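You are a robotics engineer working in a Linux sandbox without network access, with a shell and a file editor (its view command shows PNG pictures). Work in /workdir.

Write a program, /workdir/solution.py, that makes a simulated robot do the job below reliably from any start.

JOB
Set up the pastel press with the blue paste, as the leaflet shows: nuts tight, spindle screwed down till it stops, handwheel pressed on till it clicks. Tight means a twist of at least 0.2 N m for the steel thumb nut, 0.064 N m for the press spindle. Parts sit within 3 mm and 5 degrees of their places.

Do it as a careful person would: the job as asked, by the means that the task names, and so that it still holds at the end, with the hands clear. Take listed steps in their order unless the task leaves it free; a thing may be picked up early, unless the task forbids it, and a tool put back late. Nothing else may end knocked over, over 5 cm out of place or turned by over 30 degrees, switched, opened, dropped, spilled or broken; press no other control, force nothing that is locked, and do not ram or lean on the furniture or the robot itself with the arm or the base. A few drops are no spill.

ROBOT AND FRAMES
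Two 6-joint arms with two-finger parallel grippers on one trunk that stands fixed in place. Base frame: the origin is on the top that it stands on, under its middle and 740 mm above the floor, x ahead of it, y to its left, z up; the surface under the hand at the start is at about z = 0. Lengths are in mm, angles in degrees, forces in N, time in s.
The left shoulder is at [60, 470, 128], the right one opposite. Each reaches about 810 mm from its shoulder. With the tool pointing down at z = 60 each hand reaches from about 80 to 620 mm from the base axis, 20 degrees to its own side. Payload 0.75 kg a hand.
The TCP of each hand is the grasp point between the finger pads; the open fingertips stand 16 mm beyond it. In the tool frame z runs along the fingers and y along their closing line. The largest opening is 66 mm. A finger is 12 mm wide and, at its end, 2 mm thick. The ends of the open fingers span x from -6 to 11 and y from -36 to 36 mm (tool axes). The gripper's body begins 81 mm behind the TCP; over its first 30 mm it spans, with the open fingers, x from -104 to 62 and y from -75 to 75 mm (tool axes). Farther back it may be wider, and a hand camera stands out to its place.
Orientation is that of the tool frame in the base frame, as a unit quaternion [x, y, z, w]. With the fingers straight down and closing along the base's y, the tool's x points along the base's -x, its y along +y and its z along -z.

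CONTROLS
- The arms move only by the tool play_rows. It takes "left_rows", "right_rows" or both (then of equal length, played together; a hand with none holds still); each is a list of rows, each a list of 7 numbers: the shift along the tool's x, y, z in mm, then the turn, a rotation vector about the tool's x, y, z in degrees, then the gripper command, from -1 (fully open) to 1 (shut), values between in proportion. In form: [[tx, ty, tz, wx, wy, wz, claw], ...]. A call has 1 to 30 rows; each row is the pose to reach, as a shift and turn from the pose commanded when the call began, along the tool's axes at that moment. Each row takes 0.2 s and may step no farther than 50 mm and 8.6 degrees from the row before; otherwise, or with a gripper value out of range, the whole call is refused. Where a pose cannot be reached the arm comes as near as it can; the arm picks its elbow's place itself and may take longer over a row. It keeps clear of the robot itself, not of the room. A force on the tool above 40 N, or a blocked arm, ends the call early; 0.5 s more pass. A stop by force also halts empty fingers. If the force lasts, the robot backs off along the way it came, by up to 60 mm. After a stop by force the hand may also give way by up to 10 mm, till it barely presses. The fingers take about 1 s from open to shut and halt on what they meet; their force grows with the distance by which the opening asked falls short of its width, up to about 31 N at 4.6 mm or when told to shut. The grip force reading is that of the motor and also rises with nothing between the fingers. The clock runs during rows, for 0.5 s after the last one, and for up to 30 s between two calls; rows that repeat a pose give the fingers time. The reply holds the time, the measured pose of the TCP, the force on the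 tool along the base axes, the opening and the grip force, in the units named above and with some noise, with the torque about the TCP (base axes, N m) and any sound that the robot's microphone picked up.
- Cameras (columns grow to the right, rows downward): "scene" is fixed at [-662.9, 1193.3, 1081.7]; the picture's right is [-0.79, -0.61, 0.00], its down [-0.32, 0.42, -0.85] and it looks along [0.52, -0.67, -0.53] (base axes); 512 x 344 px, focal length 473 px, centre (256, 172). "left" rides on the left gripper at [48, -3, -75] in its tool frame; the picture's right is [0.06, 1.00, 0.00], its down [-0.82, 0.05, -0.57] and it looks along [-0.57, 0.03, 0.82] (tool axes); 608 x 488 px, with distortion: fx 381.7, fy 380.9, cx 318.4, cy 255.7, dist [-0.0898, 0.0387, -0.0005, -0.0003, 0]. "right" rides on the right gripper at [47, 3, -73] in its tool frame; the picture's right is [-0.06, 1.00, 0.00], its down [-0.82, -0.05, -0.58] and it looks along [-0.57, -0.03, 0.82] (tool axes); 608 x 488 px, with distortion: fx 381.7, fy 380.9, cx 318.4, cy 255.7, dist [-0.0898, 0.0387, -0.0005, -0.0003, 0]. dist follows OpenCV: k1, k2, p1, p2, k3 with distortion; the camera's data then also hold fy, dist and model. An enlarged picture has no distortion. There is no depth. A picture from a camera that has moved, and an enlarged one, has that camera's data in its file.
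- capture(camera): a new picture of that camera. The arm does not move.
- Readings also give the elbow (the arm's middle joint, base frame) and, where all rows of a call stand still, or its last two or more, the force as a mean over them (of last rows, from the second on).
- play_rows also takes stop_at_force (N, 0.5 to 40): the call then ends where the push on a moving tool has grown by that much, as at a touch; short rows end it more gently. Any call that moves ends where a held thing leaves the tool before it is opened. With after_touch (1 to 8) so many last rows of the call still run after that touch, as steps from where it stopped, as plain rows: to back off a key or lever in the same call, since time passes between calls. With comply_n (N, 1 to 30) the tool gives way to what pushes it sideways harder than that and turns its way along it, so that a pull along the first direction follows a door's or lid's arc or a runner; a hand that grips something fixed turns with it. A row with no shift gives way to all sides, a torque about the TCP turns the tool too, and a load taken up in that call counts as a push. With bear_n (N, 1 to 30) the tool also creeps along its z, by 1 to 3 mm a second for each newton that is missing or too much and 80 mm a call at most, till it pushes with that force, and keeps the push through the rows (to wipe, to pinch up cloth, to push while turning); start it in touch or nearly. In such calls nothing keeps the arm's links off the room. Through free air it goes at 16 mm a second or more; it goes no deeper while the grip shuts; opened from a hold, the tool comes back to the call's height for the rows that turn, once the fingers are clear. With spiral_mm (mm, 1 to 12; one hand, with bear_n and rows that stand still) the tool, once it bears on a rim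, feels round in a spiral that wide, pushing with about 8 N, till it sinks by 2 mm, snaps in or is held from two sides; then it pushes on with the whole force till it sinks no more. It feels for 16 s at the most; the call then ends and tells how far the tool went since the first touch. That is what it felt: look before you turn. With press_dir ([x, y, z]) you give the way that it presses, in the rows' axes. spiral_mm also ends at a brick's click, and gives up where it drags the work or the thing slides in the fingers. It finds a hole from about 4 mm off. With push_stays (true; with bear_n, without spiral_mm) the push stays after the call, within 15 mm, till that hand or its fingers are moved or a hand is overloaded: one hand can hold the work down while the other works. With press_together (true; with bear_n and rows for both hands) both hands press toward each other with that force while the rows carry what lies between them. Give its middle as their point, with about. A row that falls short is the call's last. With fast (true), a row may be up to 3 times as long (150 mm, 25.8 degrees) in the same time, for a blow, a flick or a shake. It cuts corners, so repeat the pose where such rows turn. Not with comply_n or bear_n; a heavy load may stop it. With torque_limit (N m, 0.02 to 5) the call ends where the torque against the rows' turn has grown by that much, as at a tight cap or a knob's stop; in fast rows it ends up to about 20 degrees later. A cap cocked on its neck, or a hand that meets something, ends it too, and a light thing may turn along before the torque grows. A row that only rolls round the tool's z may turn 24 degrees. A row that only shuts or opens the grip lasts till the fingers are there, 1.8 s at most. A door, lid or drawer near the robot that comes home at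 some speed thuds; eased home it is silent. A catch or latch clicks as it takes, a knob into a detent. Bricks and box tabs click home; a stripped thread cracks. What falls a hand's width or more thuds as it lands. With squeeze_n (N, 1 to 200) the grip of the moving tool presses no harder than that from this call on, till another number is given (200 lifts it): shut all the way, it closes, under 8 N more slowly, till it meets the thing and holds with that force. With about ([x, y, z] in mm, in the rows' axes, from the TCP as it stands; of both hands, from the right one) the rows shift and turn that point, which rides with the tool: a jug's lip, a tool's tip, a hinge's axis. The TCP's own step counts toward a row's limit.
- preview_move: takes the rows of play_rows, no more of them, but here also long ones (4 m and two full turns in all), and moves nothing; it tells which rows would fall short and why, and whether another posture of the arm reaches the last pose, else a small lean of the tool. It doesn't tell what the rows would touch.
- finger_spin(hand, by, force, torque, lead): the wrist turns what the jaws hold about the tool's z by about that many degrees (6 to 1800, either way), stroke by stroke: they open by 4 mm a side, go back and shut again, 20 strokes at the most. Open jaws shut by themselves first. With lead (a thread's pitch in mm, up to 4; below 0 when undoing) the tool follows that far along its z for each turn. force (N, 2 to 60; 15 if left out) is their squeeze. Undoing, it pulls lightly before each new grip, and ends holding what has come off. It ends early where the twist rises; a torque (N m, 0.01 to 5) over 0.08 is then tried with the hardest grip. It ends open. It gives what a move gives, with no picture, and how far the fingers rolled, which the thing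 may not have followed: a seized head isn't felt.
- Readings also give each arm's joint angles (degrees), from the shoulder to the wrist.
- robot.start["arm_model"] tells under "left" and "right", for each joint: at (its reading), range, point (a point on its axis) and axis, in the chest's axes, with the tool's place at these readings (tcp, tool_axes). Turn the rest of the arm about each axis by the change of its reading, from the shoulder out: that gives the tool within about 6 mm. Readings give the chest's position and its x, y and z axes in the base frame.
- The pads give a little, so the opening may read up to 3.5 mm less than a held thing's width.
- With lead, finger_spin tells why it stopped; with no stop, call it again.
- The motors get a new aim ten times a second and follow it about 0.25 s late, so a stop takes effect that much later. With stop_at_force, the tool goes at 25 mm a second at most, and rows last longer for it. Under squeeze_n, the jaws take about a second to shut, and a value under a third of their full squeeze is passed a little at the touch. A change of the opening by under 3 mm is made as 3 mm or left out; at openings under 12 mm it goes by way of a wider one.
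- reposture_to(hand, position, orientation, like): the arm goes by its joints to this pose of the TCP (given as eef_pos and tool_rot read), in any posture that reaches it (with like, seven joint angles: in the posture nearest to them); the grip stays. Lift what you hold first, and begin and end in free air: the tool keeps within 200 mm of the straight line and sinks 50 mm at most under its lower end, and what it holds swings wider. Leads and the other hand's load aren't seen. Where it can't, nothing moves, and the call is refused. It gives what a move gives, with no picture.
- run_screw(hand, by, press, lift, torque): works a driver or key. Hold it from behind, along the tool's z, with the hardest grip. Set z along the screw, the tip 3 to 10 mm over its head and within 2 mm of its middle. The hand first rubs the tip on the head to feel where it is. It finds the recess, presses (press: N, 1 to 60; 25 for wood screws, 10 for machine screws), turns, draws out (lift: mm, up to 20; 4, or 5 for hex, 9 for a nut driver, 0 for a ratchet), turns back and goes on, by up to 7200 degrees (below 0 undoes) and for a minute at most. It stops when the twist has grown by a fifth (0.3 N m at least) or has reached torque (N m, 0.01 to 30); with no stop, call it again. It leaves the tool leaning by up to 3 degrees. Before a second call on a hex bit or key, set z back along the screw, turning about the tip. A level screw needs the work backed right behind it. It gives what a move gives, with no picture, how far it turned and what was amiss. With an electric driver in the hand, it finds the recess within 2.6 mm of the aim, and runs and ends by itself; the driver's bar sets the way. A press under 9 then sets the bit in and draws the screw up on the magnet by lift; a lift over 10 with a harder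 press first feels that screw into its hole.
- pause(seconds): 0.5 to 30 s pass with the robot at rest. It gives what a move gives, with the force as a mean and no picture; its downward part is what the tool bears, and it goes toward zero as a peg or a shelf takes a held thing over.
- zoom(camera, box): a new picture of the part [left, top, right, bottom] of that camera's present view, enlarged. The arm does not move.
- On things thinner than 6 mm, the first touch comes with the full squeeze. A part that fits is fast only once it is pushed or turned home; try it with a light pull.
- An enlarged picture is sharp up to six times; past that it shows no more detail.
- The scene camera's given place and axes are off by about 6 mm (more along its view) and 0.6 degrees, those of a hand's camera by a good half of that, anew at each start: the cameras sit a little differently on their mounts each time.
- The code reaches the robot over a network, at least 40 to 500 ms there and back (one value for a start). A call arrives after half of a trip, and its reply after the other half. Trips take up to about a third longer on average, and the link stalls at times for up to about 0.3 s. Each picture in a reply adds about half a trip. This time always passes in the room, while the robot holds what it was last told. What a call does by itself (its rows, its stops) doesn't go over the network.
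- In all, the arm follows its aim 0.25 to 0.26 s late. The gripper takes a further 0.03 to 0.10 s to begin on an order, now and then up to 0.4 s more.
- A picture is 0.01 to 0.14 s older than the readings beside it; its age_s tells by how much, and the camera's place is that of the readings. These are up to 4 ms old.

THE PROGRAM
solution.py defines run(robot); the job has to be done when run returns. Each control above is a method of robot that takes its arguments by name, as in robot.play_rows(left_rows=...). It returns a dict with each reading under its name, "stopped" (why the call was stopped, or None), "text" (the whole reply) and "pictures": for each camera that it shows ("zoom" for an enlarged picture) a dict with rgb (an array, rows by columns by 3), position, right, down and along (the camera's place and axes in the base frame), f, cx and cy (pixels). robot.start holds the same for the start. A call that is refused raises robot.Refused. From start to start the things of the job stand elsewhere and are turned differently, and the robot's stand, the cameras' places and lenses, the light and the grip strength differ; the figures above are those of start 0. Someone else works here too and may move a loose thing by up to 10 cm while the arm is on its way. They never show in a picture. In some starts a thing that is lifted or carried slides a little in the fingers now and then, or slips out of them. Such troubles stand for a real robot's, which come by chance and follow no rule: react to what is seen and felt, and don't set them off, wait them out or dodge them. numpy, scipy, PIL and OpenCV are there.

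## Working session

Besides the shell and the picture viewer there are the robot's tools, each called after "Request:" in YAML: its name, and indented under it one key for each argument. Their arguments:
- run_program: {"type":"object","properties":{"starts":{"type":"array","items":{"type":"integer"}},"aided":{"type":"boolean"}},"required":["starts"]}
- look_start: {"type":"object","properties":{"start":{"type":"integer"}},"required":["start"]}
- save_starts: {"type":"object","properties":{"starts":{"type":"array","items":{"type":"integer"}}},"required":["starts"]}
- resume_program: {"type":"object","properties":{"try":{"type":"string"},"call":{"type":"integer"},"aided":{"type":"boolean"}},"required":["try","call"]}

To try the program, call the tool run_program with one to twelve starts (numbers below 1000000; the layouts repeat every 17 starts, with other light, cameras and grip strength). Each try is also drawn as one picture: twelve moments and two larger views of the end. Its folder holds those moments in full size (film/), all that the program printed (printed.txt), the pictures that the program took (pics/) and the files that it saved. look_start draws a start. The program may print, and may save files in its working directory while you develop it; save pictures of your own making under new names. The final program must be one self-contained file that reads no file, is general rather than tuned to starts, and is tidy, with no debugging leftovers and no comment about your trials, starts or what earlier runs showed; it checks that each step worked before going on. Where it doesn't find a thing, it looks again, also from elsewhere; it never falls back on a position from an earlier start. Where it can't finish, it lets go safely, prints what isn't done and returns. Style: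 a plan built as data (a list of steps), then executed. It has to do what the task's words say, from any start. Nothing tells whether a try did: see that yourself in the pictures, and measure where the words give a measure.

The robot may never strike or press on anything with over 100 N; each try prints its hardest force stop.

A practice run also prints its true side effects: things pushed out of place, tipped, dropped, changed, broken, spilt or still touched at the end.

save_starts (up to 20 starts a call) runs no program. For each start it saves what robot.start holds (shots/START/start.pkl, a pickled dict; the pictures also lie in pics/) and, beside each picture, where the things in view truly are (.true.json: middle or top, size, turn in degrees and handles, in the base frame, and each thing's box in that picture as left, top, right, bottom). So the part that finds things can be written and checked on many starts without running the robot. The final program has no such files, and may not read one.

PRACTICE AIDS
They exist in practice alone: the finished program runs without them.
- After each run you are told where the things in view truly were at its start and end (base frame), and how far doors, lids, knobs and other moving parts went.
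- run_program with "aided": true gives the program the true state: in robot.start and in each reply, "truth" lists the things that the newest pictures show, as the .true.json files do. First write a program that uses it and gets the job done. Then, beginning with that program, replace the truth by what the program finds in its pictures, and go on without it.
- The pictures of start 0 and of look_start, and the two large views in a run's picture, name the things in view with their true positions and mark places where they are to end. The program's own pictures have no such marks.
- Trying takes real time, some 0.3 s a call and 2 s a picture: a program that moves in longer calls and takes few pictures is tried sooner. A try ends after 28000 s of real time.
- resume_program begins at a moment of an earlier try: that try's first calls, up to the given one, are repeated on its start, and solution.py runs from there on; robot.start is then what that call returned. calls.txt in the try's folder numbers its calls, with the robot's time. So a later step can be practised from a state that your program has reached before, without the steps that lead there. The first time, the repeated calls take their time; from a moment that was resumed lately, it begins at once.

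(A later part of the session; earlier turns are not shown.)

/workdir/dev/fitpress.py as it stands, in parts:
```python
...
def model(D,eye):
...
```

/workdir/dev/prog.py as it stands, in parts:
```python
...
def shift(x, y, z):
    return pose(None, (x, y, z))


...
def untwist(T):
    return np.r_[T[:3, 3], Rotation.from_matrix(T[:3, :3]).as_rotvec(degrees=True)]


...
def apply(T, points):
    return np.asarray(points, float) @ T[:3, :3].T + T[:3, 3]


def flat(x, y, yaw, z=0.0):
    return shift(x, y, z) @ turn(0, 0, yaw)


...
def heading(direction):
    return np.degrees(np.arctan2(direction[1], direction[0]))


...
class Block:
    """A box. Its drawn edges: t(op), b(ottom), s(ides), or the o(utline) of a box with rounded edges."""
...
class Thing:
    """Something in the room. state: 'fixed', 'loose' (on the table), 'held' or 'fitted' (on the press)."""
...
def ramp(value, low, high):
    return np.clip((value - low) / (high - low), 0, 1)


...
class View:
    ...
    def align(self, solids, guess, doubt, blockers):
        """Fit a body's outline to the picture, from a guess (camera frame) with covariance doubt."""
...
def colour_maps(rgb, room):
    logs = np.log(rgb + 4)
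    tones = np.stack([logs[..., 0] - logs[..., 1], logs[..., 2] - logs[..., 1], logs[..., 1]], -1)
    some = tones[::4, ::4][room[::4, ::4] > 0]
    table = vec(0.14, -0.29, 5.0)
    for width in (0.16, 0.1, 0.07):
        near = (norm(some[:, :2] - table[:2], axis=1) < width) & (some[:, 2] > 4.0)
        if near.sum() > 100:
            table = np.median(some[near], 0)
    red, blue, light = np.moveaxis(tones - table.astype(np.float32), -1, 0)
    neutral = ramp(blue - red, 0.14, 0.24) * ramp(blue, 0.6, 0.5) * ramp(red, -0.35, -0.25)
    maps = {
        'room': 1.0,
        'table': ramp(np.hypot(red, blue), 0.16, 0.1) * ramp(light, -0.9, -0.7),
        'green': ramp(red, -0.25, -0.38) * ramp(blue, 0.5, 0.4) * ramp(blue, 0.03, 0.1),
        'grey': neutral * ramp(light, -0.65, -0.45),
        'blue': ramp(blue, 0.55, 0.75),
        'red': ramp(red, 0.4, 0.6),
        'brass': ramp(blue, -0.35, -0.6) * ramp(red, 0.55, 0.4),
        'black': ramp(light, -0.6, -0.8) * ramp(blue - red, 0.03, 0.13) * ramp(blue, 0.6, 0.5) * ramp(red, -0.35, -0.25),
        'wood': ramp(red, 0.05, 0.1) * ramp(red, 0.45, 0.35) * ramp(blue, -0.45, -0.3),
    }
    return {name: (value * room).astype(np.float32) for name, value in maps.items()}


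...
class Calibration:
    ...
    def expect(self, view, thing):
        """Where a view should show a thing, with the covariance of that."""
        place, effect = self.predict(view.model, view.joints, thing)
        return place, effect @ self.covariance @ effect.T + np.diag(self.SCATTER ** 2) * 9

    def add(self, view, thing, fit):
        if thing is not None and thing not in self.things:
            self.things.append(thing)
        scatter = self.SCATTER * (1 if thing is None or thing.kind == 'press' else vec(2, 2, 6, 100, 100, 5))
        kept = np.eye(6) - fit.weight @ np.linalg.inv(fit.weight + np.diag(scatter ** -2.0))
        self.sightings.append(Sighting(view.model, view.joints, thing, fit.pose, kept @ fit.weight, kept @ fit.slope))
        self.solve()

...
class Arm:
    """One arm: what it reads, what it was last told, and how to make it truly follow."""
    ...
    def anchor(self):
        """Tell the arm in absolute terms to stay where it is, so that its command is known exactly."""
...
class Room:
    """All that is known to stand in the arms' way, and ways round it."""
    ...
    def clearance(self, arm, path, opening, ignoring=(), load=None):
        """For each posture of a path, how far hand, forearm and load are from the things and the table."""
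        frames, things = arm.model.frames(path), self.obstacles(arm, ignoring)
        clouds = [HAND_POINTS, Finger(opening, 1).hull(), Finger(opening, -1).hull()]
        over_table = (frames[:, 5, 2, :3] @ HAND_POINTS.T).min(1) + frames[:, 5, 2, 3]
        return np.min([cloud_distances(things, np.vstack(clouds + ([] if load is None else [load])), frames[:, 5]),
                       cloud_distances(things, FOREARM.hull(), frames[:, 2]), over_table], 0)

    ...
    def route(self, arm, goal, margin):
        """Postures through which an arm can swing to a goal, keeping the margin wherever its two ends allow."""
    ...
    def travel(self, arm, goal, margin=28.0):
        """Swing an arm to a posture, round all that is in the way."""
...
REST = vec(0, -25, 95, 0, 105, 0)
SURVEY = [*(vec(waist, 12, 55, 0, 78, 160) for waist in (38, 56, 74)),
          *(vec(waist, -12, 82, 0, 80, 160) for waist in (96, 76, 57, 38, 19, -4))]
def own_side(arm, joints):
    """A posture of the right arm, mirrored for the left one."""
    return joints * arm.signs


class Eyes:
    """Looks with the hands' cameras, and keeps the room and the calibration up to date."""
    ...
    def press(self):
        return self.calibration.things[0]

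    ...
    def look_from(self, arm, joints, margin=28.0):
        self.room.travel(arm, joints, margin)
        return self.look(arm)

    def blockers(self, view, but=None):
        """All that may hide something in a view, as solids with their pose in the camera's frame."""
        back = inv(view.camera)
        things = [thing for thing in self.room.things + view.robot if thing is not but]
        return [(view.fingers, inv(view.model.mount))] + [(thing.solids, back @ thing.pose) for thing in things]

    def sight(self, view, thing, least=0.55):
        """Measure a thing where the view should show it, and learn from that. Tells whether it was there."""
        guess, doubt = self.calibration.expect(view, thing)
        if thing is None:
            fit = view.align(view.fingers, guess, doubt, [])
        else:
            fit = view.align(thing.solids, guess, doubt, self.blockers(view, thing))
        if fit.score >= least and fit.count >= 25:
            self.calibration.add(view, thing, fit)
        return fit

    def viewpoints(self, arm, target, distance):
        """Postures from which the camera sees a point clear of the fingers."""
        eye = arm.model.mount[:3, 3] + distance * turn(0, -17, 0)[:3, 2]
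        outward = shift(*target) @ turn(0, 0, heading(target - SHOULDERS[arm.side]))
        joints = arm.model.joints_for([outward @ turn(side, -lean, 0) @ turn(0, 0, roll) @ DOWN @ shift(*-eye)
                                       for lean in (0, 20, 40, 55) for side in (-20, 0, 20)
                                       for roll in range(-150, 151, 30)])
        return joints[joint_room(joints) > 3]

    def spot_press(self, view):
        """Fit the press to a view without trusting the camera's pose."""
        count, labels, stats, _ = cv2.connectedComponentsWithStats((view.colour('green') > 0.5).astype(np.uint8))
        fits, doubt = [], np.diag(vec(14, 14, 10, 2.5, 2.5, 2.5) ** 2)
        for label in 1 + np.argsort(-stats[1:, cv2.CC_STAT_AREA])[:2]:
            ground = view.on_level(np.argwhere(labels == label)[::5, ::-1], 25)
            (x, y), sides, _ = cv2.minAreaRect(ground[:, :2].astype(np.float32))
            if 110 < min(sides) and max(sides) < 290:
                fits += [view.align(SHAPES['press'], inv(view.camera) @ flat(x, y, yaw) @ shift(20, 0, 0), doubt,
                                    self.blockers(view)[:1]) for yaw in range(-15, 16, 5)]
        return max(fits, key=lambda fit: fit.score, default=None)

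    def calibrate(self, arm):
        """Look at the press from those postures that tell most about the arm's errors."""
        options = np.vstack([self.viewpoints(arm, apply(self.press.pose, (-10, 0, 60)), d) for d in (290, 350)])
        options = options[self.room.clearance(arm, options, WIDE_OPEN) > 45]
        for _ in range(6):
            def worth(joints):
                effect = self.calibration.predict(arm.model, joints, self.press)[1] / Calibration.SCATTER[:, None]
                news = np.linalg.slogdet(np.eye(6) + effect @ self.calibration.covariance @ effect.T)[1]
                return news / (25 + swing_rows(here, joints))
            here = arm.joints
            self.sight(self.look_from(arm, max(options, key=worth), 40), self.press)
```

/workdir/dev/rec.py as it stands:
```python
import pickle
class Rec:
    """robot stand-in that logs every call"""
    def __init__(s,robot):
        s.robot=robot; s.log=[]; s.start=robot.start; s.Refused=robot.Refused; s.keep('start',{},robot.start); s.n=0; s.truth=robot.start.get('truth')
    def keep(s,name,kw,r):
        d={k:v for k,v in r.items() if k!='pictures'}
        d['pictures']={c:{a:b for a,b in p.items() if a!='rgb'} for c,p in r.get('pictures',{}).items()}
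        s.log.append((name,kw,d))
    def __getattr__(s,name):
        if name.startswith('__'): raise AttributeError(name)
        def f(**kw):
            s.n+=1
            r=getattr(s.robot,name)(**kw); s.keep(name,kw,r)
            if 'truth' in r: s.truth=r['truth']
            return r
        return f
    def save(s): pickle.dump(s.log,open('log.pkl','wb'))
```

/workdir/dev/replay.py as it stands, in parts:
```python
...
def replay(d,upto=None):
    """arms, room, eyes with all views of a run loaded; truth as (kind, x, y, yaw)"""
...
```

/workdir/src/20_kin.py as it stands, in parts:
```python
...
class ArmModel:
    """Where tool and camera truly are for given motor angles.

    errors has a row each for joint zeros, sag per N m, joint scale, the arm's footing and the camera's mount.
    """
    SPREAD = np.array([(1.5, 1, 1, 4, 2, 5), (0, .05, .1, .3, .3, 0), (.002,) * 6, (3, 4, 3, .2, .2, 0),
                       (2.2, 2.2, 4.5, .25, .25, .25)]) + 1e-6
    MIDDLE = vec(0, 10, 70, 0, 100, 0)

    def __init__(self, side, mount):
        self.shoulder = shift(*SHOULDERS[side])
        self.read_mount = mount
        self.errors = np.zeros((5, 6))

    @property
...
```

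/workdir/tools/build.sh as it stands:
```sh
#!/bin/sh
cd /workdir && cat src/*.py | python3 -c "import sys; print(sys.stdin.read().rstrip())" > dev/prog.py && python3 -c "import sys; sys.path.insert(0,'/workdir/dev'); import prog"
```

View /workdir/tmp/a.png

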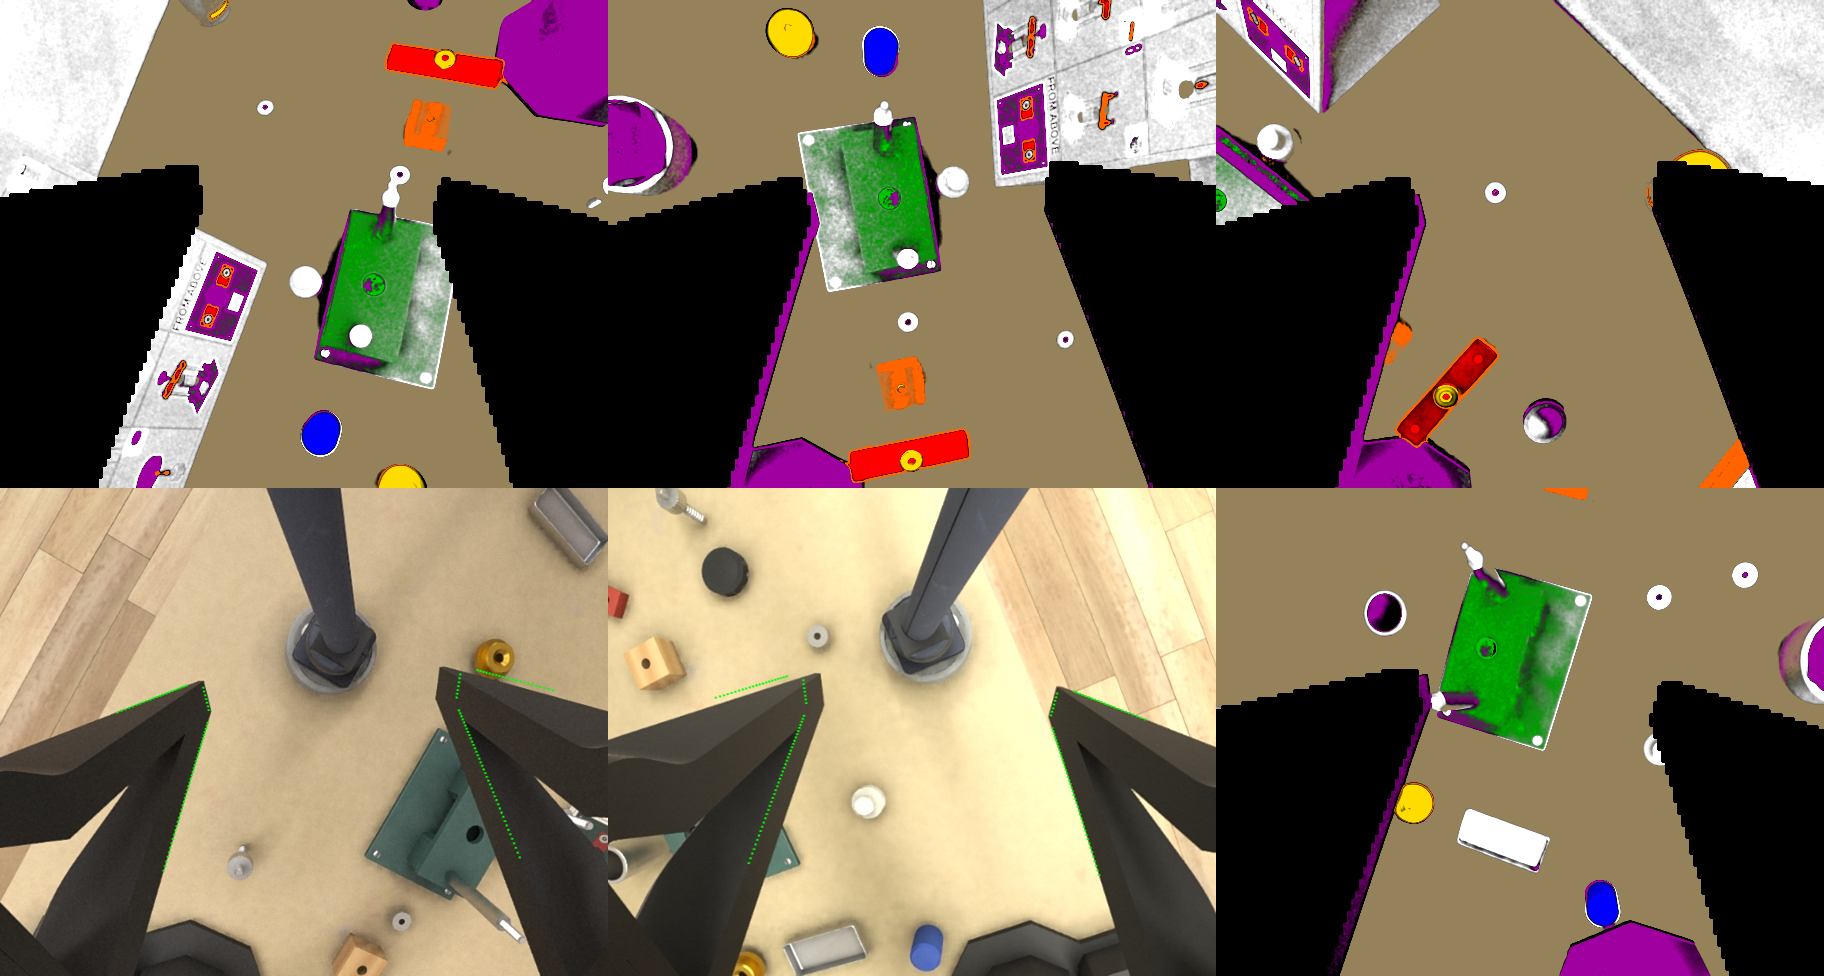

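```bash
cd /workdir && python3 - <<'EOF'
s=open('src/30_view.py').read()
s=s.replace("ramp(red, -0.35, -0.25)","ramp(red, -0.25, -0.18)").replace("'green': ramp(red, -0.25, -0.38)","'green': ramp(red, -0.18, -0.25)")
open('src/30_view.py','w').write(s)
s=open('src/60_eyes.py').read()
a=s.index("    def sight(self"); b=s.index("    def viewpoints")
s=s[:a]+'''    def measure(self, view, thing):
        """Fit a thing's outline where the view should show it."""
        return view.align(thing.solids, *self.calibration.expect(view, thing), self.blockers(view, thing))

    def sight(self, view, thing, least=0.6):
        """Measure a thing and learn from that. Tells whether it was there."""
        fit = self.measure(view, thing)
        if fit.score >= least and fit.count >= 25:
            self.calibration.add(view, thing, fit)
            return True
        return False

    def sight_fingers(self, view):
        """Learn how the camera sits on the hand. Tells whether the fingers were made out."""
        guess, doubt = self.calibration.expect(view, None)
        fit = max((view.align(view.fingers, shift(0, 0, depth) @ guess, doubt, []) for depth in range(-12, 13, 2)),
                  key=lambda fit: fit.score)
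        if fit.score > 0.9:
            self.calibration.add(view, None, fit)
        return fit.score > 0.9

'''+s[b:]
s=s.replace('''        return max(fits, key=lambda fit: fit.score, default=None)
''','''        fit = max(fits, key=lambda fit: fit.score, default=None)
        if fit is None or fit.score < 0.72 or fit.count < 100:
            return False
        if not self.calibration.things:
            seen = view.camera @ fit.pose
            self.calibration.things.append(Thing('press', flat(*seen[:2, 3], heading(seen[:, 0])), 'fixed'))
            self.room.things.append(self.press)
        self.calibration.add(view, self.press, fit)
        return True
''')
s=s.replace('''            self.sight(self.look_from(arm, max(options, key=worth), 40), self.press)
''','''            view = self.look_from(arm, max(options, key=worth), 35)
            if not self.sight(view, self.press):
                self.spot_press(view)

    def survey(self):
        """Look over the whole table with both hands, and calibrate them on the way."""
        unseen = Thing('unseen', np.eye(4), 'fixed', [Block(-200, 900, -900, 900, 0, 185),
                                                      Block(430, 900, -250, 900, 0, 268)])
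        self.room.things.append(unseen)
        for arm in self.arms:
            arm.anchor()
        self.room.travel(self.arms[1], REST, 35)
        for arm in self.arms:
            views = [self.look_from(arm, own_side(arm, joints), 35) for joints in SURVEY]
            any(self.sight_fingers(view) for view in views)
            for view in views:
                self.spot_press(view)
            if self.calibration.things:
                self.calibrate(arm)
            self.room.travel(arm, REST, 35)
        self.room.things.remove(unseen)
''')
s=s.replace("if thing is not but]","if thing is not but and thing.kind != 'unseen']")
open('src/60_eyes.py','w').write(s)
EOF
tools/build.sh
cat > tmp/t1.py <<'EOF'
import sys; sys.path.insert(0,'dev')
from replay import *
for d in sys.argv[1:]:
    arms,room,eyes,truth=replay(d)
    for v in (eyes.views[0],eyes.views[7]):
        f=eyes.sight_fingers(v); print('fingers',f,v.model.errors[4])
    for v in eyes.views:
        t=time.time(); f=eyes.spot_press(v)
        if f: print(v.file[-14:],untwist(eyes.press.pose),v.model.errors[0],'%.1fs'%(time.time()-t))
    a=arms[0]; t=time.time()
    o=np.vstack([eyes.viewpoints(a, apply(eyes.press.pose, (-10, 0, 60)), d) for d in (290, 350)]); c=room.clearance(a,o,66); print(len(o),(c>45).sum(),time.time()-t)
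    t=time.time(); print(np.array(room.route(a,o[0],30)),time.time()-t)
EOF
python3 tmp/t1.py runs/014_start0 runs/014_start6 runs/014_start12
cat > solution.py <<'EOF'
import sys; sys.path.insert(0,'/workdir/dev')
from prog import *
from rec import Rec
np.set_printoptions(precision=2,suppress=True,linewidth=200)
def run(robot):
    r=Rec(robot); readings=dict(r.start)
    arms=[Arm(s,r,readings) for s in ('left','right')]; room=Room(arms); eyes=Eyes(arms,room)
    try: eyes.survey(); print(untwist(eyes.press.pose),len(eyes.calibration.sightings))
    finally: r.save()
EOF
```

```text
fingers True [-0.27 -4.31  0.9  -0.    0.17 -0.42]
fingers True [ -0.73  -0.4  -10.09   0.25  -0.22   0.07]
s/006_left.png [ 249.68 -110.09    0.      0.      0.     -1.87] [ 0.    0.03  0.03 -3.14 -0.29 -2.54] 1.0s
s/009_left.png [ 254.43 -104.99    0.      0.      0.     -0.64] [-0.   -0.08  0.06 -2.66 -0.42 -3.82] 0.8s
s/021_left.png [ 251.99 -106.13    0.      0.      0.     -0.99] [ 0.   -0.08  0.01 -2.97 -0.38 -3.54] 0.5s
/025_right.png [ 251.84 -104.55    0.      0.      0.     -1.03] [ 1.01 -0.5  -0.01  2.47 -0.68 -3.89] 0.5s
/028_right.png [261.59 -99.48   0.     0.     0.    -0.02] [-1.28 -0.46  0.01  4.22 -0.53 -7.07] 0.4s
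/040_right.png [261.58 -99.36   0.     0.     0.    -0.03] [-1.12 -0.39 -0.26  4.05 -0.33 -6.93] 0.8s
159 154 0.06084489822387695
[[  0.11 -25.57  95.19  -0.27 105.2    0.23]
 [  0.11 -25.57  95.19  -0.27 105.2    0.23]
 [-53.87  36.41  38.15 -22.42  92.23 138.06]
 [-53.87  36.41  38.15 -22.42  92.23 138.06]] 0.07172155380249023
fingers True [-3.71 -2.27 -9.09  0.08  0.16  0.1 ]
fingers True [-1.    1.99 -0.84 -0.01 -0.17 -0.05]
s/009_left.png [356.17  97.81   0.     0.     0.    -1.11] [ 0.   -0.06 -0.06 -0.94  0.66 -0.8 ] 0.6s
s/011_left.png [356.48  97.51   0.     0.     0.    -0.53] [-0.    0.   -0.08 -0.79  0.53 -1.51] 0.6s
s/021_left.png [358.23  98.64   0.     0.     0.    -0.22] [-0.   -0.03 -0.29 -0.54  0.72 -1.74] 0.6s
/028_right.png [358.23 100.75   0.     0.     0.    -0.19] [-0.68 -0.5  -0.02  3.51 -0.39  1.1 ] 0.6s
/040_right.png [360.93 102.91   0.     0.     0.     0.22] [-0.88 -0.26 -0.09  3.55 -0.71  0.49] 0.5s
214 214 0.06619501113891602
[[  0.41 -25.77  95.28  -0.24 105.13   0.26]
 [  0.41 -25.77  95.28  -0.24 105.13   0.26]
 [-34.3   38.13  32.8  -20.51 113.39 131.61]
 [-34.3   38.13  32.8  -20.51 113.39 131.61]] 0.054537296295166016
fingers True [ 1.05 -1.16 -0.67 -0.09  0.12  0.14]
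fingers True [-1.76  2.64 -0.37 -0.02 -0.17 -0.17]
s/009_left.png [349.41   7.32   0.     0.     0.    -0.44] [-0.   -0.2  -0.19  0.62  1.46  0.6 ] 0.6s
s/021_left.png [362.19   1.45   0.     0.     0.     0.46] [-0.    0.55 -0.29  1.43  0.18 -0.13] 0.7s
/028_right.png [365.35   3.78   0.     0.     0.     0.86] [-0.39 -0.08 -0.04  1.56 -2.11  4.83] 0.7s
/040_right.png [363.56   4.51   0.     0.     0.     0.63] [ 0.33  0.09 -0.18  1.06 -2.17  5.76] 0.7s
172 172 0.07768130302429199
[[  0.25 -25.49  95.05  -0.05 105.38   0.27]
 [  0.25 -25.49  95.05  -0.05 105.38   0.27]
 [-37.5   21.8   63.23 -27.17  83.03 140.95]
 [-37.5   21.8   63.23 -27.17  83.03 140.95]] 0.08939576148986816
```

```bash
cd /workdir && sed -i 's/(2.2, 2.2, 4.5, .25, .25, .25)/(2.2, 2.2, 6, .25, .25, .25)/' src/20_kin.py && sed -i 's/Block(430, 900, -250, 900, 0, 268)\])/Block(430, 900, -250, 900, 0, 268), Block(700, 900, -900, 900, 0, 900)])/' src/60_eyes.py && sed -i 's/range(-12, 13, 2)/range(-16, 17, 2)/' src/60_eyes.py && tools/build.sh
```

```text
(no output)
```

Request:
run_program:
  starts: [0,1,2,3,5,6,7,8,11,12,14,16]
  aided: true

```text
start 0: the program ran to its end; ended at 145 s after 65 calls; force stops 0; side effects: none; picture: runs/015_start0/film.png
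truly, at the start (base frame, mm): catch tray middle [188.0, 314.0, 8.0], turned 79.0 degrees; brass die middle [184.0, 103.0, 16.0], turned -112.0 degrees; steel barrel middle [279.0, 412.0, 35.0], turned 102.0 degrees; blue paste slug middle [280.0, 66.0, 23.0], turned 157.0 degrees; white piston middle [340.0, -91.0, 16.0], turned 156.0 degrees; red yoke middle [230.0, -422.0, 11.0], turned -2.0 degrees; steel thumb nut middle [258.0, -247.0, 8.0], turned -92.0 degrees; press spindle middle [30.0, -256.0, 37.0], turned 87.0 degrees; black handwheel middle [273.0, -543.0, 9.0], turned -156.0 degrees; press leaflet middle [509.0, 95.0, 133.0], turned -96.0 degrees
truly, at the end (base frame, mm): catch tray middle [188.0, 314.0, 8.0], turned 79.0 degrees; brass die middle [184.0, 103.0, 16.0], turned -112.0 degrees; steel barrel middle [279.0, 412.0, 35.0], turned 102.0 degrees; blue paste slug middle [280.0, 66.0, 23.0], turned 157.0 degrees; white piston middle [340.0, -91.0, 16.0], turned 156.0 degrees; red yoke middle [230.0, -422.0, 11.0], turned -2.0 degrees; steel thumb nut middle [258.0, -247.0, 8.0], turned -92.0 degrees; steel thumb nut middle [454.0, -313.0, 8.0], turned 108.0 degrees; press spindle middle [30.0, -256.0, 37.0], turned 87.0 degrees; black handwheel middle [273.0, -543.0, 9.0], turned -156.0 degrees; yellow paste tub middle [600.0, -480.0, 40.0], turned -81.0 degrees; green paste tub middle [588.0, -595.0, 40.0], turned -95.0 degrees
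[261.95 -98.99   0.     0.     0.     0.02] 25

start 1: the program ran to its end; ended at 158 s after 65 calls; force stops 0; side effects: none; picture: runs/015_start1/film.png
truly, at the start (base frame, mm): catch tray middle [369.0, 274.0, 8.0], turned -6.0 degrees; brass die middle [349.0, 76.0, 16.0], turned 42.0 degrees; steel barrel middle [223.0, 390.0, 35.0], turned 155.0 degrees; blue paste slug middle [261.0, 198.0, 23.0], turned 21.0 degrees; white piston middle [125.0, 202.0, 16.0], turned -70.0 degrees; red yoke middle [166.0, -222.0, 11.0], turned 14.0 degrees; steel thumb nut middle [373.0, -314.0, 8.0], turned 42.0 degrees; steel thumb nut middle [207.0, -383.0, 8.0], turned -99.0 degrees; press spindle middle [414.0, -99.0, 37.0], turned -129.0 degrees; black handwheel middle [415.0, -184.0, 9.0], turned -95.0 degrees; press leaflet middle [611.0, 231.0, 133.0], turned -92.0 degrees
truly, at the end (base frame, mm): catch tray middle [369.0, 274.0, 8.0], turned -6.0 degrees; brass die middle [349.0, 76.0, 16.0], turned 42.0 degrees; steel barrel middle [223.0, 390.0, 35.0], turned 155.0 degrees; blue paste slug middle [261.0, 198.0, 23.0], turned 21.0 degrees; white piston middle [125.0, 202.0, 16.0], turned -70.0 degrees; red yoke middle [166.0, -222.0, 11.0], turned 14.0 degrees; steel thumb nut middle [373.0, -314.0, 8.0], turned 42.0 degrees; steel thumb nut middle [207.0, -383.0, 8.0], turned -99.0 degrees; press spindle middle [414.0, -99.0, 37.0], turned -129.0 degrees; black handwheel middle [415.0, -184.0, 9.0], turned -95.0 degrees
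[306.45 -51.21   0.     0.     0.    -0.12] 24

start 2: the program ran to its end; ended at 123 s after 65 calls; force stops 0; side effects: none; picture: runs/015_start2/film.png
truly, at the start (base frame, mm): catch tray middle [360.0, 322.0, 8.0], turned -30.0 degrees; brass die middle [466.0, 108.0, 16.0], turned -26.0 degrees; steel barrel middle [227.0, 0.0, 35.0], turned -22.0 degrees; blue paste slug middle [452.0, -136.0, 23.0], turned -88.0 degrees; white piston middle [361.0, 123.0, 16.0], turned 162.0 degrees; red yoke middle [246.0, -367.0, 11.0], turned 146.0 degrees; steel thumb nut middle [276.0, -233.0, 8.0], turned -107.0 degrees; steel thumb nut middle [482.0, -278.0, 8.0], turned -170.0 degrees; press spindle middle [329.0, -241.0, 37.0], turned 157.0 degrees; black handwheel middle [62.0, -180.0, 9.0], turned 124.0 degrees; press leaflet middle [627.0, 181.0, 133.0], turned -86.0 degrees
truly, at the end (base frame, mm): catch tray middle [360.0, 322.0, 8.0], turned -30.0 degrees; brass die middle [466.0, 108.0, 16.0], turned -26.0 degrees; steel barrel middle [227.0, 0.0, 35.0], turned -22.0 degrees; blue paste slug middle [452.0, -136.0, 23.0], turned -88.0 degrees; white piston middle [361.0, 123.0, 16.0], turned 162.0 degrees; red yoke middle [246.0, -367.0, 11.0], turned 146.0 degrees; steel thumb nut middle [276.0, -233.0, 8.0], turned -107.0 degrees; steel thumb nut middle [482.0, -278.0, 8.0], turned -170.0 degrees; press spindle middle [329.0, -241.0, 37.0], turned 157.0 degrees; black handwheel middle [62.0, -180.0, 9.0], turned 124.0 degrees
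[ 359.67 -100.75    0.      0.      0.      0.05] 25

start 3: the program ran to its end; ended at 124 s after 65 calls; force stops 0; side effects: none; picture: runs/015_start3/film.png
truly, at the start (base frame, mm): catch tray middle [137.0, 252.0, 8.0], turned -53.0 degrees; brass die middle [189.0, 129.0, 16.0], turned 46.0 degrees; steel barrel middle [287.0, 160.0, 35.0], turned -122.0 degrees; blue paste slug middle [409.0, 13.0, 23.0], turned 131.0 degrees; white piston middle [403.0, 175.0, 16.0], turned 123.0 degrees; red yoke middle [546.0, -236.0, 11.0], turned 61.0 degrees; steel thumb nut middle [422.0, -103.0, 8.0], turned 39.0 degrees; steel thumb nut middle [351.0, -339.0, 8.0], turned 120.0 degrees; press spindle middle [240.0, -235.0, 37.0], turned 68.0 degrees; press leaflet middle [604.0, 204.0, 133.0], turned -93.0 degrees
truly, at the end (base frame, mm): catch tray middle [137.0, 252.0, 8.0], turned -53.0 degrees; brass die middle [189.0, 129.0, 16.0], turned 46.0 degrees; steel barrel middle [287.0, 160.0, 35.0], turned -122.0 degrees; blue paste slug middle [409.0, 13.0, 23.0], turned 131.0 degrees; white piston middle [403.0, 175.0, 16.0], turned 123.0 degrees; steel thumb nut middle [422.0, -103.0, 8.0], turned 39.0 degrees; steel thumb nut middle [351.0, -339.0, 8.0], turned 120.0 degrees; press spindle middle [240.0, -235.0, 37.0], turned 68.0 degrees; black handwheel middle [171.0, -293.0, 9.0], turned 6.0 degrees
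[305.7  -49.8    0.     0.     0.    -0.13] 24

start 5: the program did not end by itself; ended at 93 s after 52 calls; force stops 0; side effects: none; picture: runs/015_start5/film.png
truly, at the start (base frame, mm): catch tray middle [210.0, 386.0, 8.0], turned -67.0 degrees; brass die middle [205.0, 285.0, 16.0], turned -6.0 degrees; steel barrel middle [468.0, -41.0, 35.0], turned 96.0 degrees; blue paste slug middle [442.0, 194.0, 23.0], turned -13.0 degrees; white piston middle [336.0, 170.0, 16.0], turned -69.0 degrees; red yoke middle [337.0, -279.0, 11.0], turned -146.0 degrees; steel thumb nut middle [425.0, 86.0, 8.0], turned -160.0 degrees; steel thumb nut middle [484.0, -101.0, 8.0], turned -179.0 degrees; press spindle middle [212.0, -230.0, 37.0], turned -154.0 degrees; black handwheel middle [175.0, -155.0, 9.0], turned -149.0 degrees; press leaflet middle [606.0, 293.0, 133.0], turned -92.0 degrees
truly, at the end (base frame, mm): catch tray middle [210.0, 386.0, 8.0], turned -67.0 degrees; brass die middle [205.0, 285.0, 16.0], turned -6.0 degrees; steel barrel middle [468.0, -41.0, 35.0], turned 96.0 degrees; blue paste slug middle [442.0, 194.0, 23.0], turned -13.0 degrees; white piston middle [336.0, 170.0, 16.0], turned -69.0 degrees; red yoke middle [337.0, -279.0, 11.0], turned -146.0 degrees; steel thumb nut middle [425.0, 86.0, 8.0], turned -160.0 degrees; steel thumb nut middle [484.0, -101.0, 8.0], turned -179.0 degrees; press spindle middle [212.0, -230.0, 37.0], turned -154.0 degrees; black handwheel middle [175.0, -155.0, 9.0], turned -149.0 degrees; green paste tub middle [638.0, -495.0, 40.0], turned -95.0 degrees; purple paste tub middle [650.0, -610.0, 40.0], turned -109.0 degrees; yellow paste tub middle [650.0, -380.0, 40.0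], turned -81.0 degrees; press leaflet middle [606.0, 293.0, 133.0], turned -92.0 degrees

start 6: the program ran to its end; ended at 147 s after 65 calls; force stops 0; side effects: none; picture: runs/015_start6/film.png
truly, at the start (base frame, mm): catch tray middle [286.0, 315.0, 8.0], turned -91.0 degrees; brass die middle [407.0, 306.0, 16.0], turned 55.0 degrees; steel barrel middle [472.0, 95.0, 35.0], turned -131.0 degrees; blue paste slug middle [149.0, 347.0, 23.0], turned -160.0 degrees; white piston middle [145.0, 149.0, 16.0], turned -119.0 degrees; red yoke middle [405.0, -270.0, 11.0], turned 133.0 degrees; steel thumb nut middle [119.0, -58.0, 8.0], turned 126.0 degrees; steel thumb nut middle [200.0, -10.0, 8.0], turned 153.0 degrees; press spindle middle [201.0, -259.0, 37.0], turned -146.0 degrees; black handwheel middle [198.0, -183.0, 9.0], turned -29.0 degrees
truly, at the end (base frame, mm): catch tray middle [286.0, 315.0, 8.0], turned -91.0 degrees; brass die middle [407.0, 306.0, 16.0], turned 55.0 degrees; steel barrel middle [472.0, 95.0, 35.0], turned -131.0 degrees; blue paste slug middle [149.0, 347.0, 23.0], turned -160.0 degrees; white piston middle [145.0, 149.0, 16.0], turned -119.0 degrees; red yoke middle [405.0, -270.0, 11.0], turned 133.0 degrees; steel thumb nut middle [119.0, -58.0, 8.0], turned 126.0 degrees; steel thumb nut middle [200.0, -10.0, 8.0], turned 153.0 degrees; press spindle middle [201.0, -259.0, 37.0], turned -146.0 degrees; black handwheel middle [198.0, -183.0, 9.0], turned -29.0 degrees; press leaflet middle [625.0, 483.0, 133.0], turned -89.0 degrees
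[361.17 103.4    0.     0.     0.     0.29] 25

start 7: the program ran to its end; ended at 124 s after 65 calls; force stops 0; side effects: none; picture: runs/015_start7/film.png
truly, at the start (base frame, mm): catch tray middle [202.0, -9.0, 8.0], turned -105.0 degrees; brass die middle [404.0, -70.0, 16.0], turned -30.0 degrees; steel barrel middle [315.0, 85.0, 35.0], turned 138.0 degrees; blue paste slug middle [199.0, 174.0, 23.0], turned 64.0 degrees; white piston middle [372.0, 248.0, 16.0], turned 111.0 degrees; red yoke middle [300.0, -455.0, 11.0], turned -164.0 degrees; steel thumb nut middle [38.0, -322.0, 8.0], turned -171.0 degrees; steel thumb nut middle [107.0, -182.0, 8.0], turned 165.0 degrees; press spindle middle [357.0, -326.0, 37.0], turned -11.0 degrees; black handwheel middle [287.0, -312.0, 9.0], turned 64.0 degrees; press leaflet middle [540.0, 202.0, 133.0], turned -86.0 degrees
truly, at the end (base frame, mm): catch tray middle [202.0, -9.0, 8.0], turned -105.0 degrees; brass die middle [404.0, -70.0, 16.0], turned -30.0 degrees; steel barrel middle [315.0, 85.0, 35.0], turned 138.0 degrees; blue paste slug middle [199.0, 174.0, 23.0], turned 64.0 degrees; white piston middle [372.0, 248.0, 16.0], turned 111.0 degrees; red yoke middle [300.0, -455.0, 11.0], turned -164.0 degrees; steel thumb nut middle [38.0, -322.0, 8.0], turned -171.0 degrees; steel thumb nut middle [107.0, -182.0, 8.0], turned 165.0 degrees; press spindle middle [357.0, -326.0, 37.0], turned -11.0 degrees; black handwheel middle [287.0, -312.0, 9.0], turned 64.0 degrees; yellow paste tub middle [600.0, -530.0, 40.0], turned -81.0 degrees; press leaflet middle [540.0, 202.0, 133.0], turned -86.0 degrees; green paste tub middle [588.0, -645.0, 40.0], turned -95.0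 degrees
[ 256.62 -151.16    0.      0.      0.     -0.08] 22

start 8: the program did not end by itself; ended at 110 s after 55 calls; force stops 0; side effects: none; picture: runs/015_start8/film.png
truly, at the start (base frame, mm): catch tray middle [293.0, 441.0, 8.0], turned -170.0 degrees; brass die middle [294.0, 319.0, 16.0], turned -7.0 degrees; steel barrel middle [247.0, 193.0, 35.0], turned 99.0 degrees; blue paste slug middle [389.0, 122.0, 23.0], turned -53.0 degrees; white piston middle [324.0, 248.0, 16.0], turned -158.0 degrees; red yoke middle [-10.0, -187.0, 11.0], turned 91.0 degrees; steel thumb nut middle [464.0, 1.0, 8.0], turned -111.0 degrees; steel thumb nut middle [81.0, -111.0, 8.0], turned -49.0 degrees; press spindle middle [127.0, -190.0, 37.0], turned -4.0 degrees; black handwheel middle [148.0, -278.0, 9.0], turned 140.0 degrees; press leaflet middle [527.0, 405.0, 133.0], turned -98.0 degrees; green paste tub middle [588.0, -445.0, 40.0], turned -95.0 degrees; purple paste tub middle [600.0, -560.0, 40.0], turned -109.0 degrees; yellow paste tub middle [600.0, -330.0, 40.0], turned -81.0 degrees
truly, at the end (base frame, mm): catch tray middle [293.0, 441.0, 8.0], turned -170.0 degrees; brass die middle [294.0, 319.0, 16.0], turned -7.0 degrees; steel barrel middle [247.0, 193.0, 35.0], turned 99.0 degrees; blue paste slug middle [389.0, 122.0, 23.0], turned -53.0 degrees; white piston middle [324.0, 248.0, 16.0], turned -158.0 degrees; red yoke middle [-10.0, -187.0, 11.0], turned 91.0 degrees; steel thumb nut middle [464.0, 1.0, 8.0], turned -111.0 degrees; steel thumb nut middle [81.0, -111.0, 8.0], turned -49.0 degrees; press spindle middle [127.0, -190.0, 37.0], turned -4.0 degrees; black handwheel middle [148.0, -278.0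, 9.0], turned 140.0 degrees; press leaflet middle [527.0, 405.0, 133.0], turned -98.0 degrees

start 11: the program did not end by itself; ended at 98 s after 52 calls; force stops 0; side effects: none; picture: runs/015_start11/film.png
truly, at the start (base frame, mm): catch tray middle [143.0, 285.0, 8.0], turned -104.0 degrees; brass die middle [485.0, 110.0, 16.0], turned 21.0 degrees; steel barrel middle [484.0, -24.0, 35.0], turned -55.0 degrees; blue paste slug middle [382.0, 214.0, 23.0], turned 153.0 degrees; white piston middle [269.0, 198.0, 16.0], turned 119.0 degrees; red yoke middle [308.0, -377.0, 11.0], turned 35.0 degrees; steel thumb nut middle [207.0, -256.0, 8.0], turned 15.0 degrees; steel thumb nut middle [249.0, -110.0, 8.0], turned 171.0 degrees; press spindle middle [170.0, -35.0, 37.0], turned 47.0 degrees; black handwheel middle [387.0, -126.0, 9.0], turned -123.0 degrees; press leaflet middle [580.0, 380.0, 133.0], turned -83.0 degrees
truly, at the end (base frame, mm): catch tray middle [143.0, 285.0, 8.0], turned -104.0 degrees; brass die middle [485.0, 110.0, 16.0], turned 21.0 degrees; steel barrel middle [484.0, -24.0, 35.0], turned -55.0 degrees; blue paste slug middle [382.0, 214.0, 23.0], turned 153.0 degrees; white piston middle [269.0, 198.0, 16.0], turned 119.0 degrees; red yoke middle [308.0, -377.0, 11.0], turned 35.0 degrees; steel thumb nut middle [207.0, -256.0, 8.0], turned 15.0 degrees; steel thumb nut middle [249.0, -110.0, 8.0], turned 171.0 degrees; press spindle middle [170.0, -35.0, 37.0], turned 47.0 degrees; black handwheel middle [387.0, -126.0, 9.0], turned -123.0 degrees; green paste tub middle [638.0, -445.0, 40.0], turned -95.0 degrees; purple paste tub middle [650.0, -560.0, 40.0], turned -109.0 degrees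; press leaflet middle [580.0, 380.0, 133.0], turned -83.0 degrees; yellow paste tub middle [650.0, -330.0, 40.0], turned -81.0 degrees

start 12: the program did not end by itself; ended at 91 s after 52 calls; force stops 0; side effects: none; picture: runs/015_start12/film.png
truly, at the start (base frame, mm): catch tray middle [227.0, 124.0, 8.0], turned -6.0 degrees; brass die middle [397.0, 206.0, 16.0], turned -100.0 degrees; steel barrel middle [93.0, 129.0, 35.0], turned -90.0 degrees; blue paste slug middle [455.0, 323.0, 23.0], turned 11.0 degrees; white piston middle [514.0, 113.0, 16.0], turned -40.0 degrees; red yoke middle [499.0, -57.0, 11.0], turned 107.0 degrees; steel thumb nut middle [408.0, -146.0, 8.0], turned -14.0 degrees; steel thumb nut middle [175.0, -294.0, 8.0], turned -26.0 degrees; press spindle middle [229.0, -111.0, 37.0], turned 104.0 degrees; black handwheel middle [426.0, -287.0, 9.0], turned -116.0 degrees; press leaflet middle [634.0, 391.0, 133.0], turned -91.0 degrees
truly, at the end (base frame, mm): catch tray middle [227.0, 124.0, 8.0], turned -6.0 degrees; brass die middle [397.0, 206.0, 16.0], turned -100.0 degrees; steel barrel middle [93.0, 129.0, 35.0], turned -90.0 degrees; blue paste slug middle [455.0, 323.0, 23.0], turned 11.0 degrees; white piston middle [514.0, 113.0, 16.0], turned -40.0 degrees; red yoke middle [499.0, -57.0, 11.0], turned 107.0 degrees; steel thumb nut middle [408.0, -146.0, 8.0], turned -14.0 degrees; steel thumb nut middle [175.0, -294.0, 8.0], turned -26.0 degrees; press spindle middle [229.0, -111.0, 37.0], turned 104.0 degrees; black handwheel middle [426.0, -287.0, 9.0], turned -116.0 degrees; green paste tub middle [688.0, -495.0, 40.0], turned -95.0 degrees; press leaflet middle [634.0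, 391.0, 133.0], turned -91.0 degrees; purple paste tub middle [700.0, -610.0, 40.0], turned -109.0 degrees; yellow paste tub middle [700.0, -380.0, 40.0], turned -81.0 degrees

start 14: the program ran to its end; ended at 128 s after 65 calls; force stops 0; side effects: none; picture: runs/015_start14/film.png
truly, at the start (base frame, mm): catch tray middle [293.0, 88.0, 8.0], turned 80.0 degrees; brass die middle [183.0, 30.0, 16.0], turned 151.0 degrees; steel barrel middle [402.0, 318.0, 35.0], turned -8.0 degrees; blue paste slug middle [421.0, 167.0, 23.0], turned -92.0 degrees; white piston middle [288.0, 233.0, 16.0], turned -126.0 degrees; red yoke middle [546.0, -136.0, 11.0], turned 115.0 degrees; steel thumb nut middle [587.0, -328.0, 8.0], turned 39.0 degrees; black handwheel middle [433.0, -421.0, 9.0], turned -143.0 degrees; press leaflet middle [596.0, 322.0, 133.0], turned -89.0 degrees
truly, at the end (base frame, mm): catch tray middle [293.0, 88.0, 8.0], turned 80.0 degrees; brass die middle [183.0, 30.0, 16.0], turned 151.0 degrees; steel barrel middle [402.0, 318.0, 35.0], turned -8.0 degrees; blue paste slug middle [421.0, 167.0, 23.0], turned -92.0 degrees; white piston middle [288.0, 233.0, 16.0], turned -126.0 degrees; red yoke middle [546.0, -136.0, 11.0], turned 115.0 degrees; steel thumb nut middle [587.0, -328.0, 8.0], turned 39.0 degrees; steel thumb nut middle [444.0, -284.0, 8.0], turned 178.0 degrees; press spindle middle [184.0, -102.0, 37.0], turned -157.0 degrees; black handwheel middle [433.0, -421.0, 9.0], turned -143.0 degrees; press leaflet middle [596.0, 322.0, 133.0], turned -89.0 degrees
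[ 358.95 -102.29    0.      0.      0.     -0.22] 25

start 16: the program ran to its end; ended at 120 s after 65 calls; force stops 0; side effects: none; picture: runs/015_start16/film.png
truly, at the start (base frame, mm): catch tray middle [110.0, 149.0, 8.0], turned 108.0 degrees; brass die middle [196.0, 389.0, 16.0], turned 56.0 degrees; steel barrel middle [481.0, -12.0, 35.0], turned -40.0 degrees; blue paste slug middle [286.0, 271.0, 23.0], turned -12.0 degrees; white piston middle [390.0, 334.0, 16.0], turned 162.0 degrees; red yoke middle [110.0, -117.0, 11.0], turned -1.0 degrees; steel thumb nut middle [310.0, -193.0, 8.0], turned -117.0 degrees; steel thumb nut middle [479.0, -179.0, 8.0], turned -75.0 degrees; press spindle middle [496.0, -132.0, 37.0], turned 174.0 degrees; black handwheel middle [93.0, -335.0, 9.0], turned -125.0 degrees; press leaflet middle [529.0, 359.0, 133.0], turned -90.0 degrees
truly, at the end (base frame, mm): catch tray middle [110.0, 149.0, 8.0], turned 108.0 degrees; brass die middle [196.0, 389.0, 16.0], turned 56.0 degrees; steel barrel middle [481.0, -12.0, 35.0], turned -40.0 degrees; blue paste slug middle [286.0, 271.0, 23.0], turned -12.0 degrees; white piston middle [390.0, 334.0, 16.0], turned 162.0 degrees; red yoke middle [110.0, -117.0, 11.0], turned -1.0 degrees; steel thumb nut middle [310.0, -193.0, 8.0], turned -117.0 degrees; steel thumb nut middle [479.0, -179.0, 8.0], turned -75.0 degrees; press spindle middle [496.0, -132.0, 37.0], turned 174.0 degrees; black handwheel middle [93.0, -335.0, 9.0], turned -125.0 degrees; press leaflet middle [529.0, 359.0, 133.0], turned -90.0 degrees
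[310.14 -46.45   0.     0.     0.     0.58] 25
```

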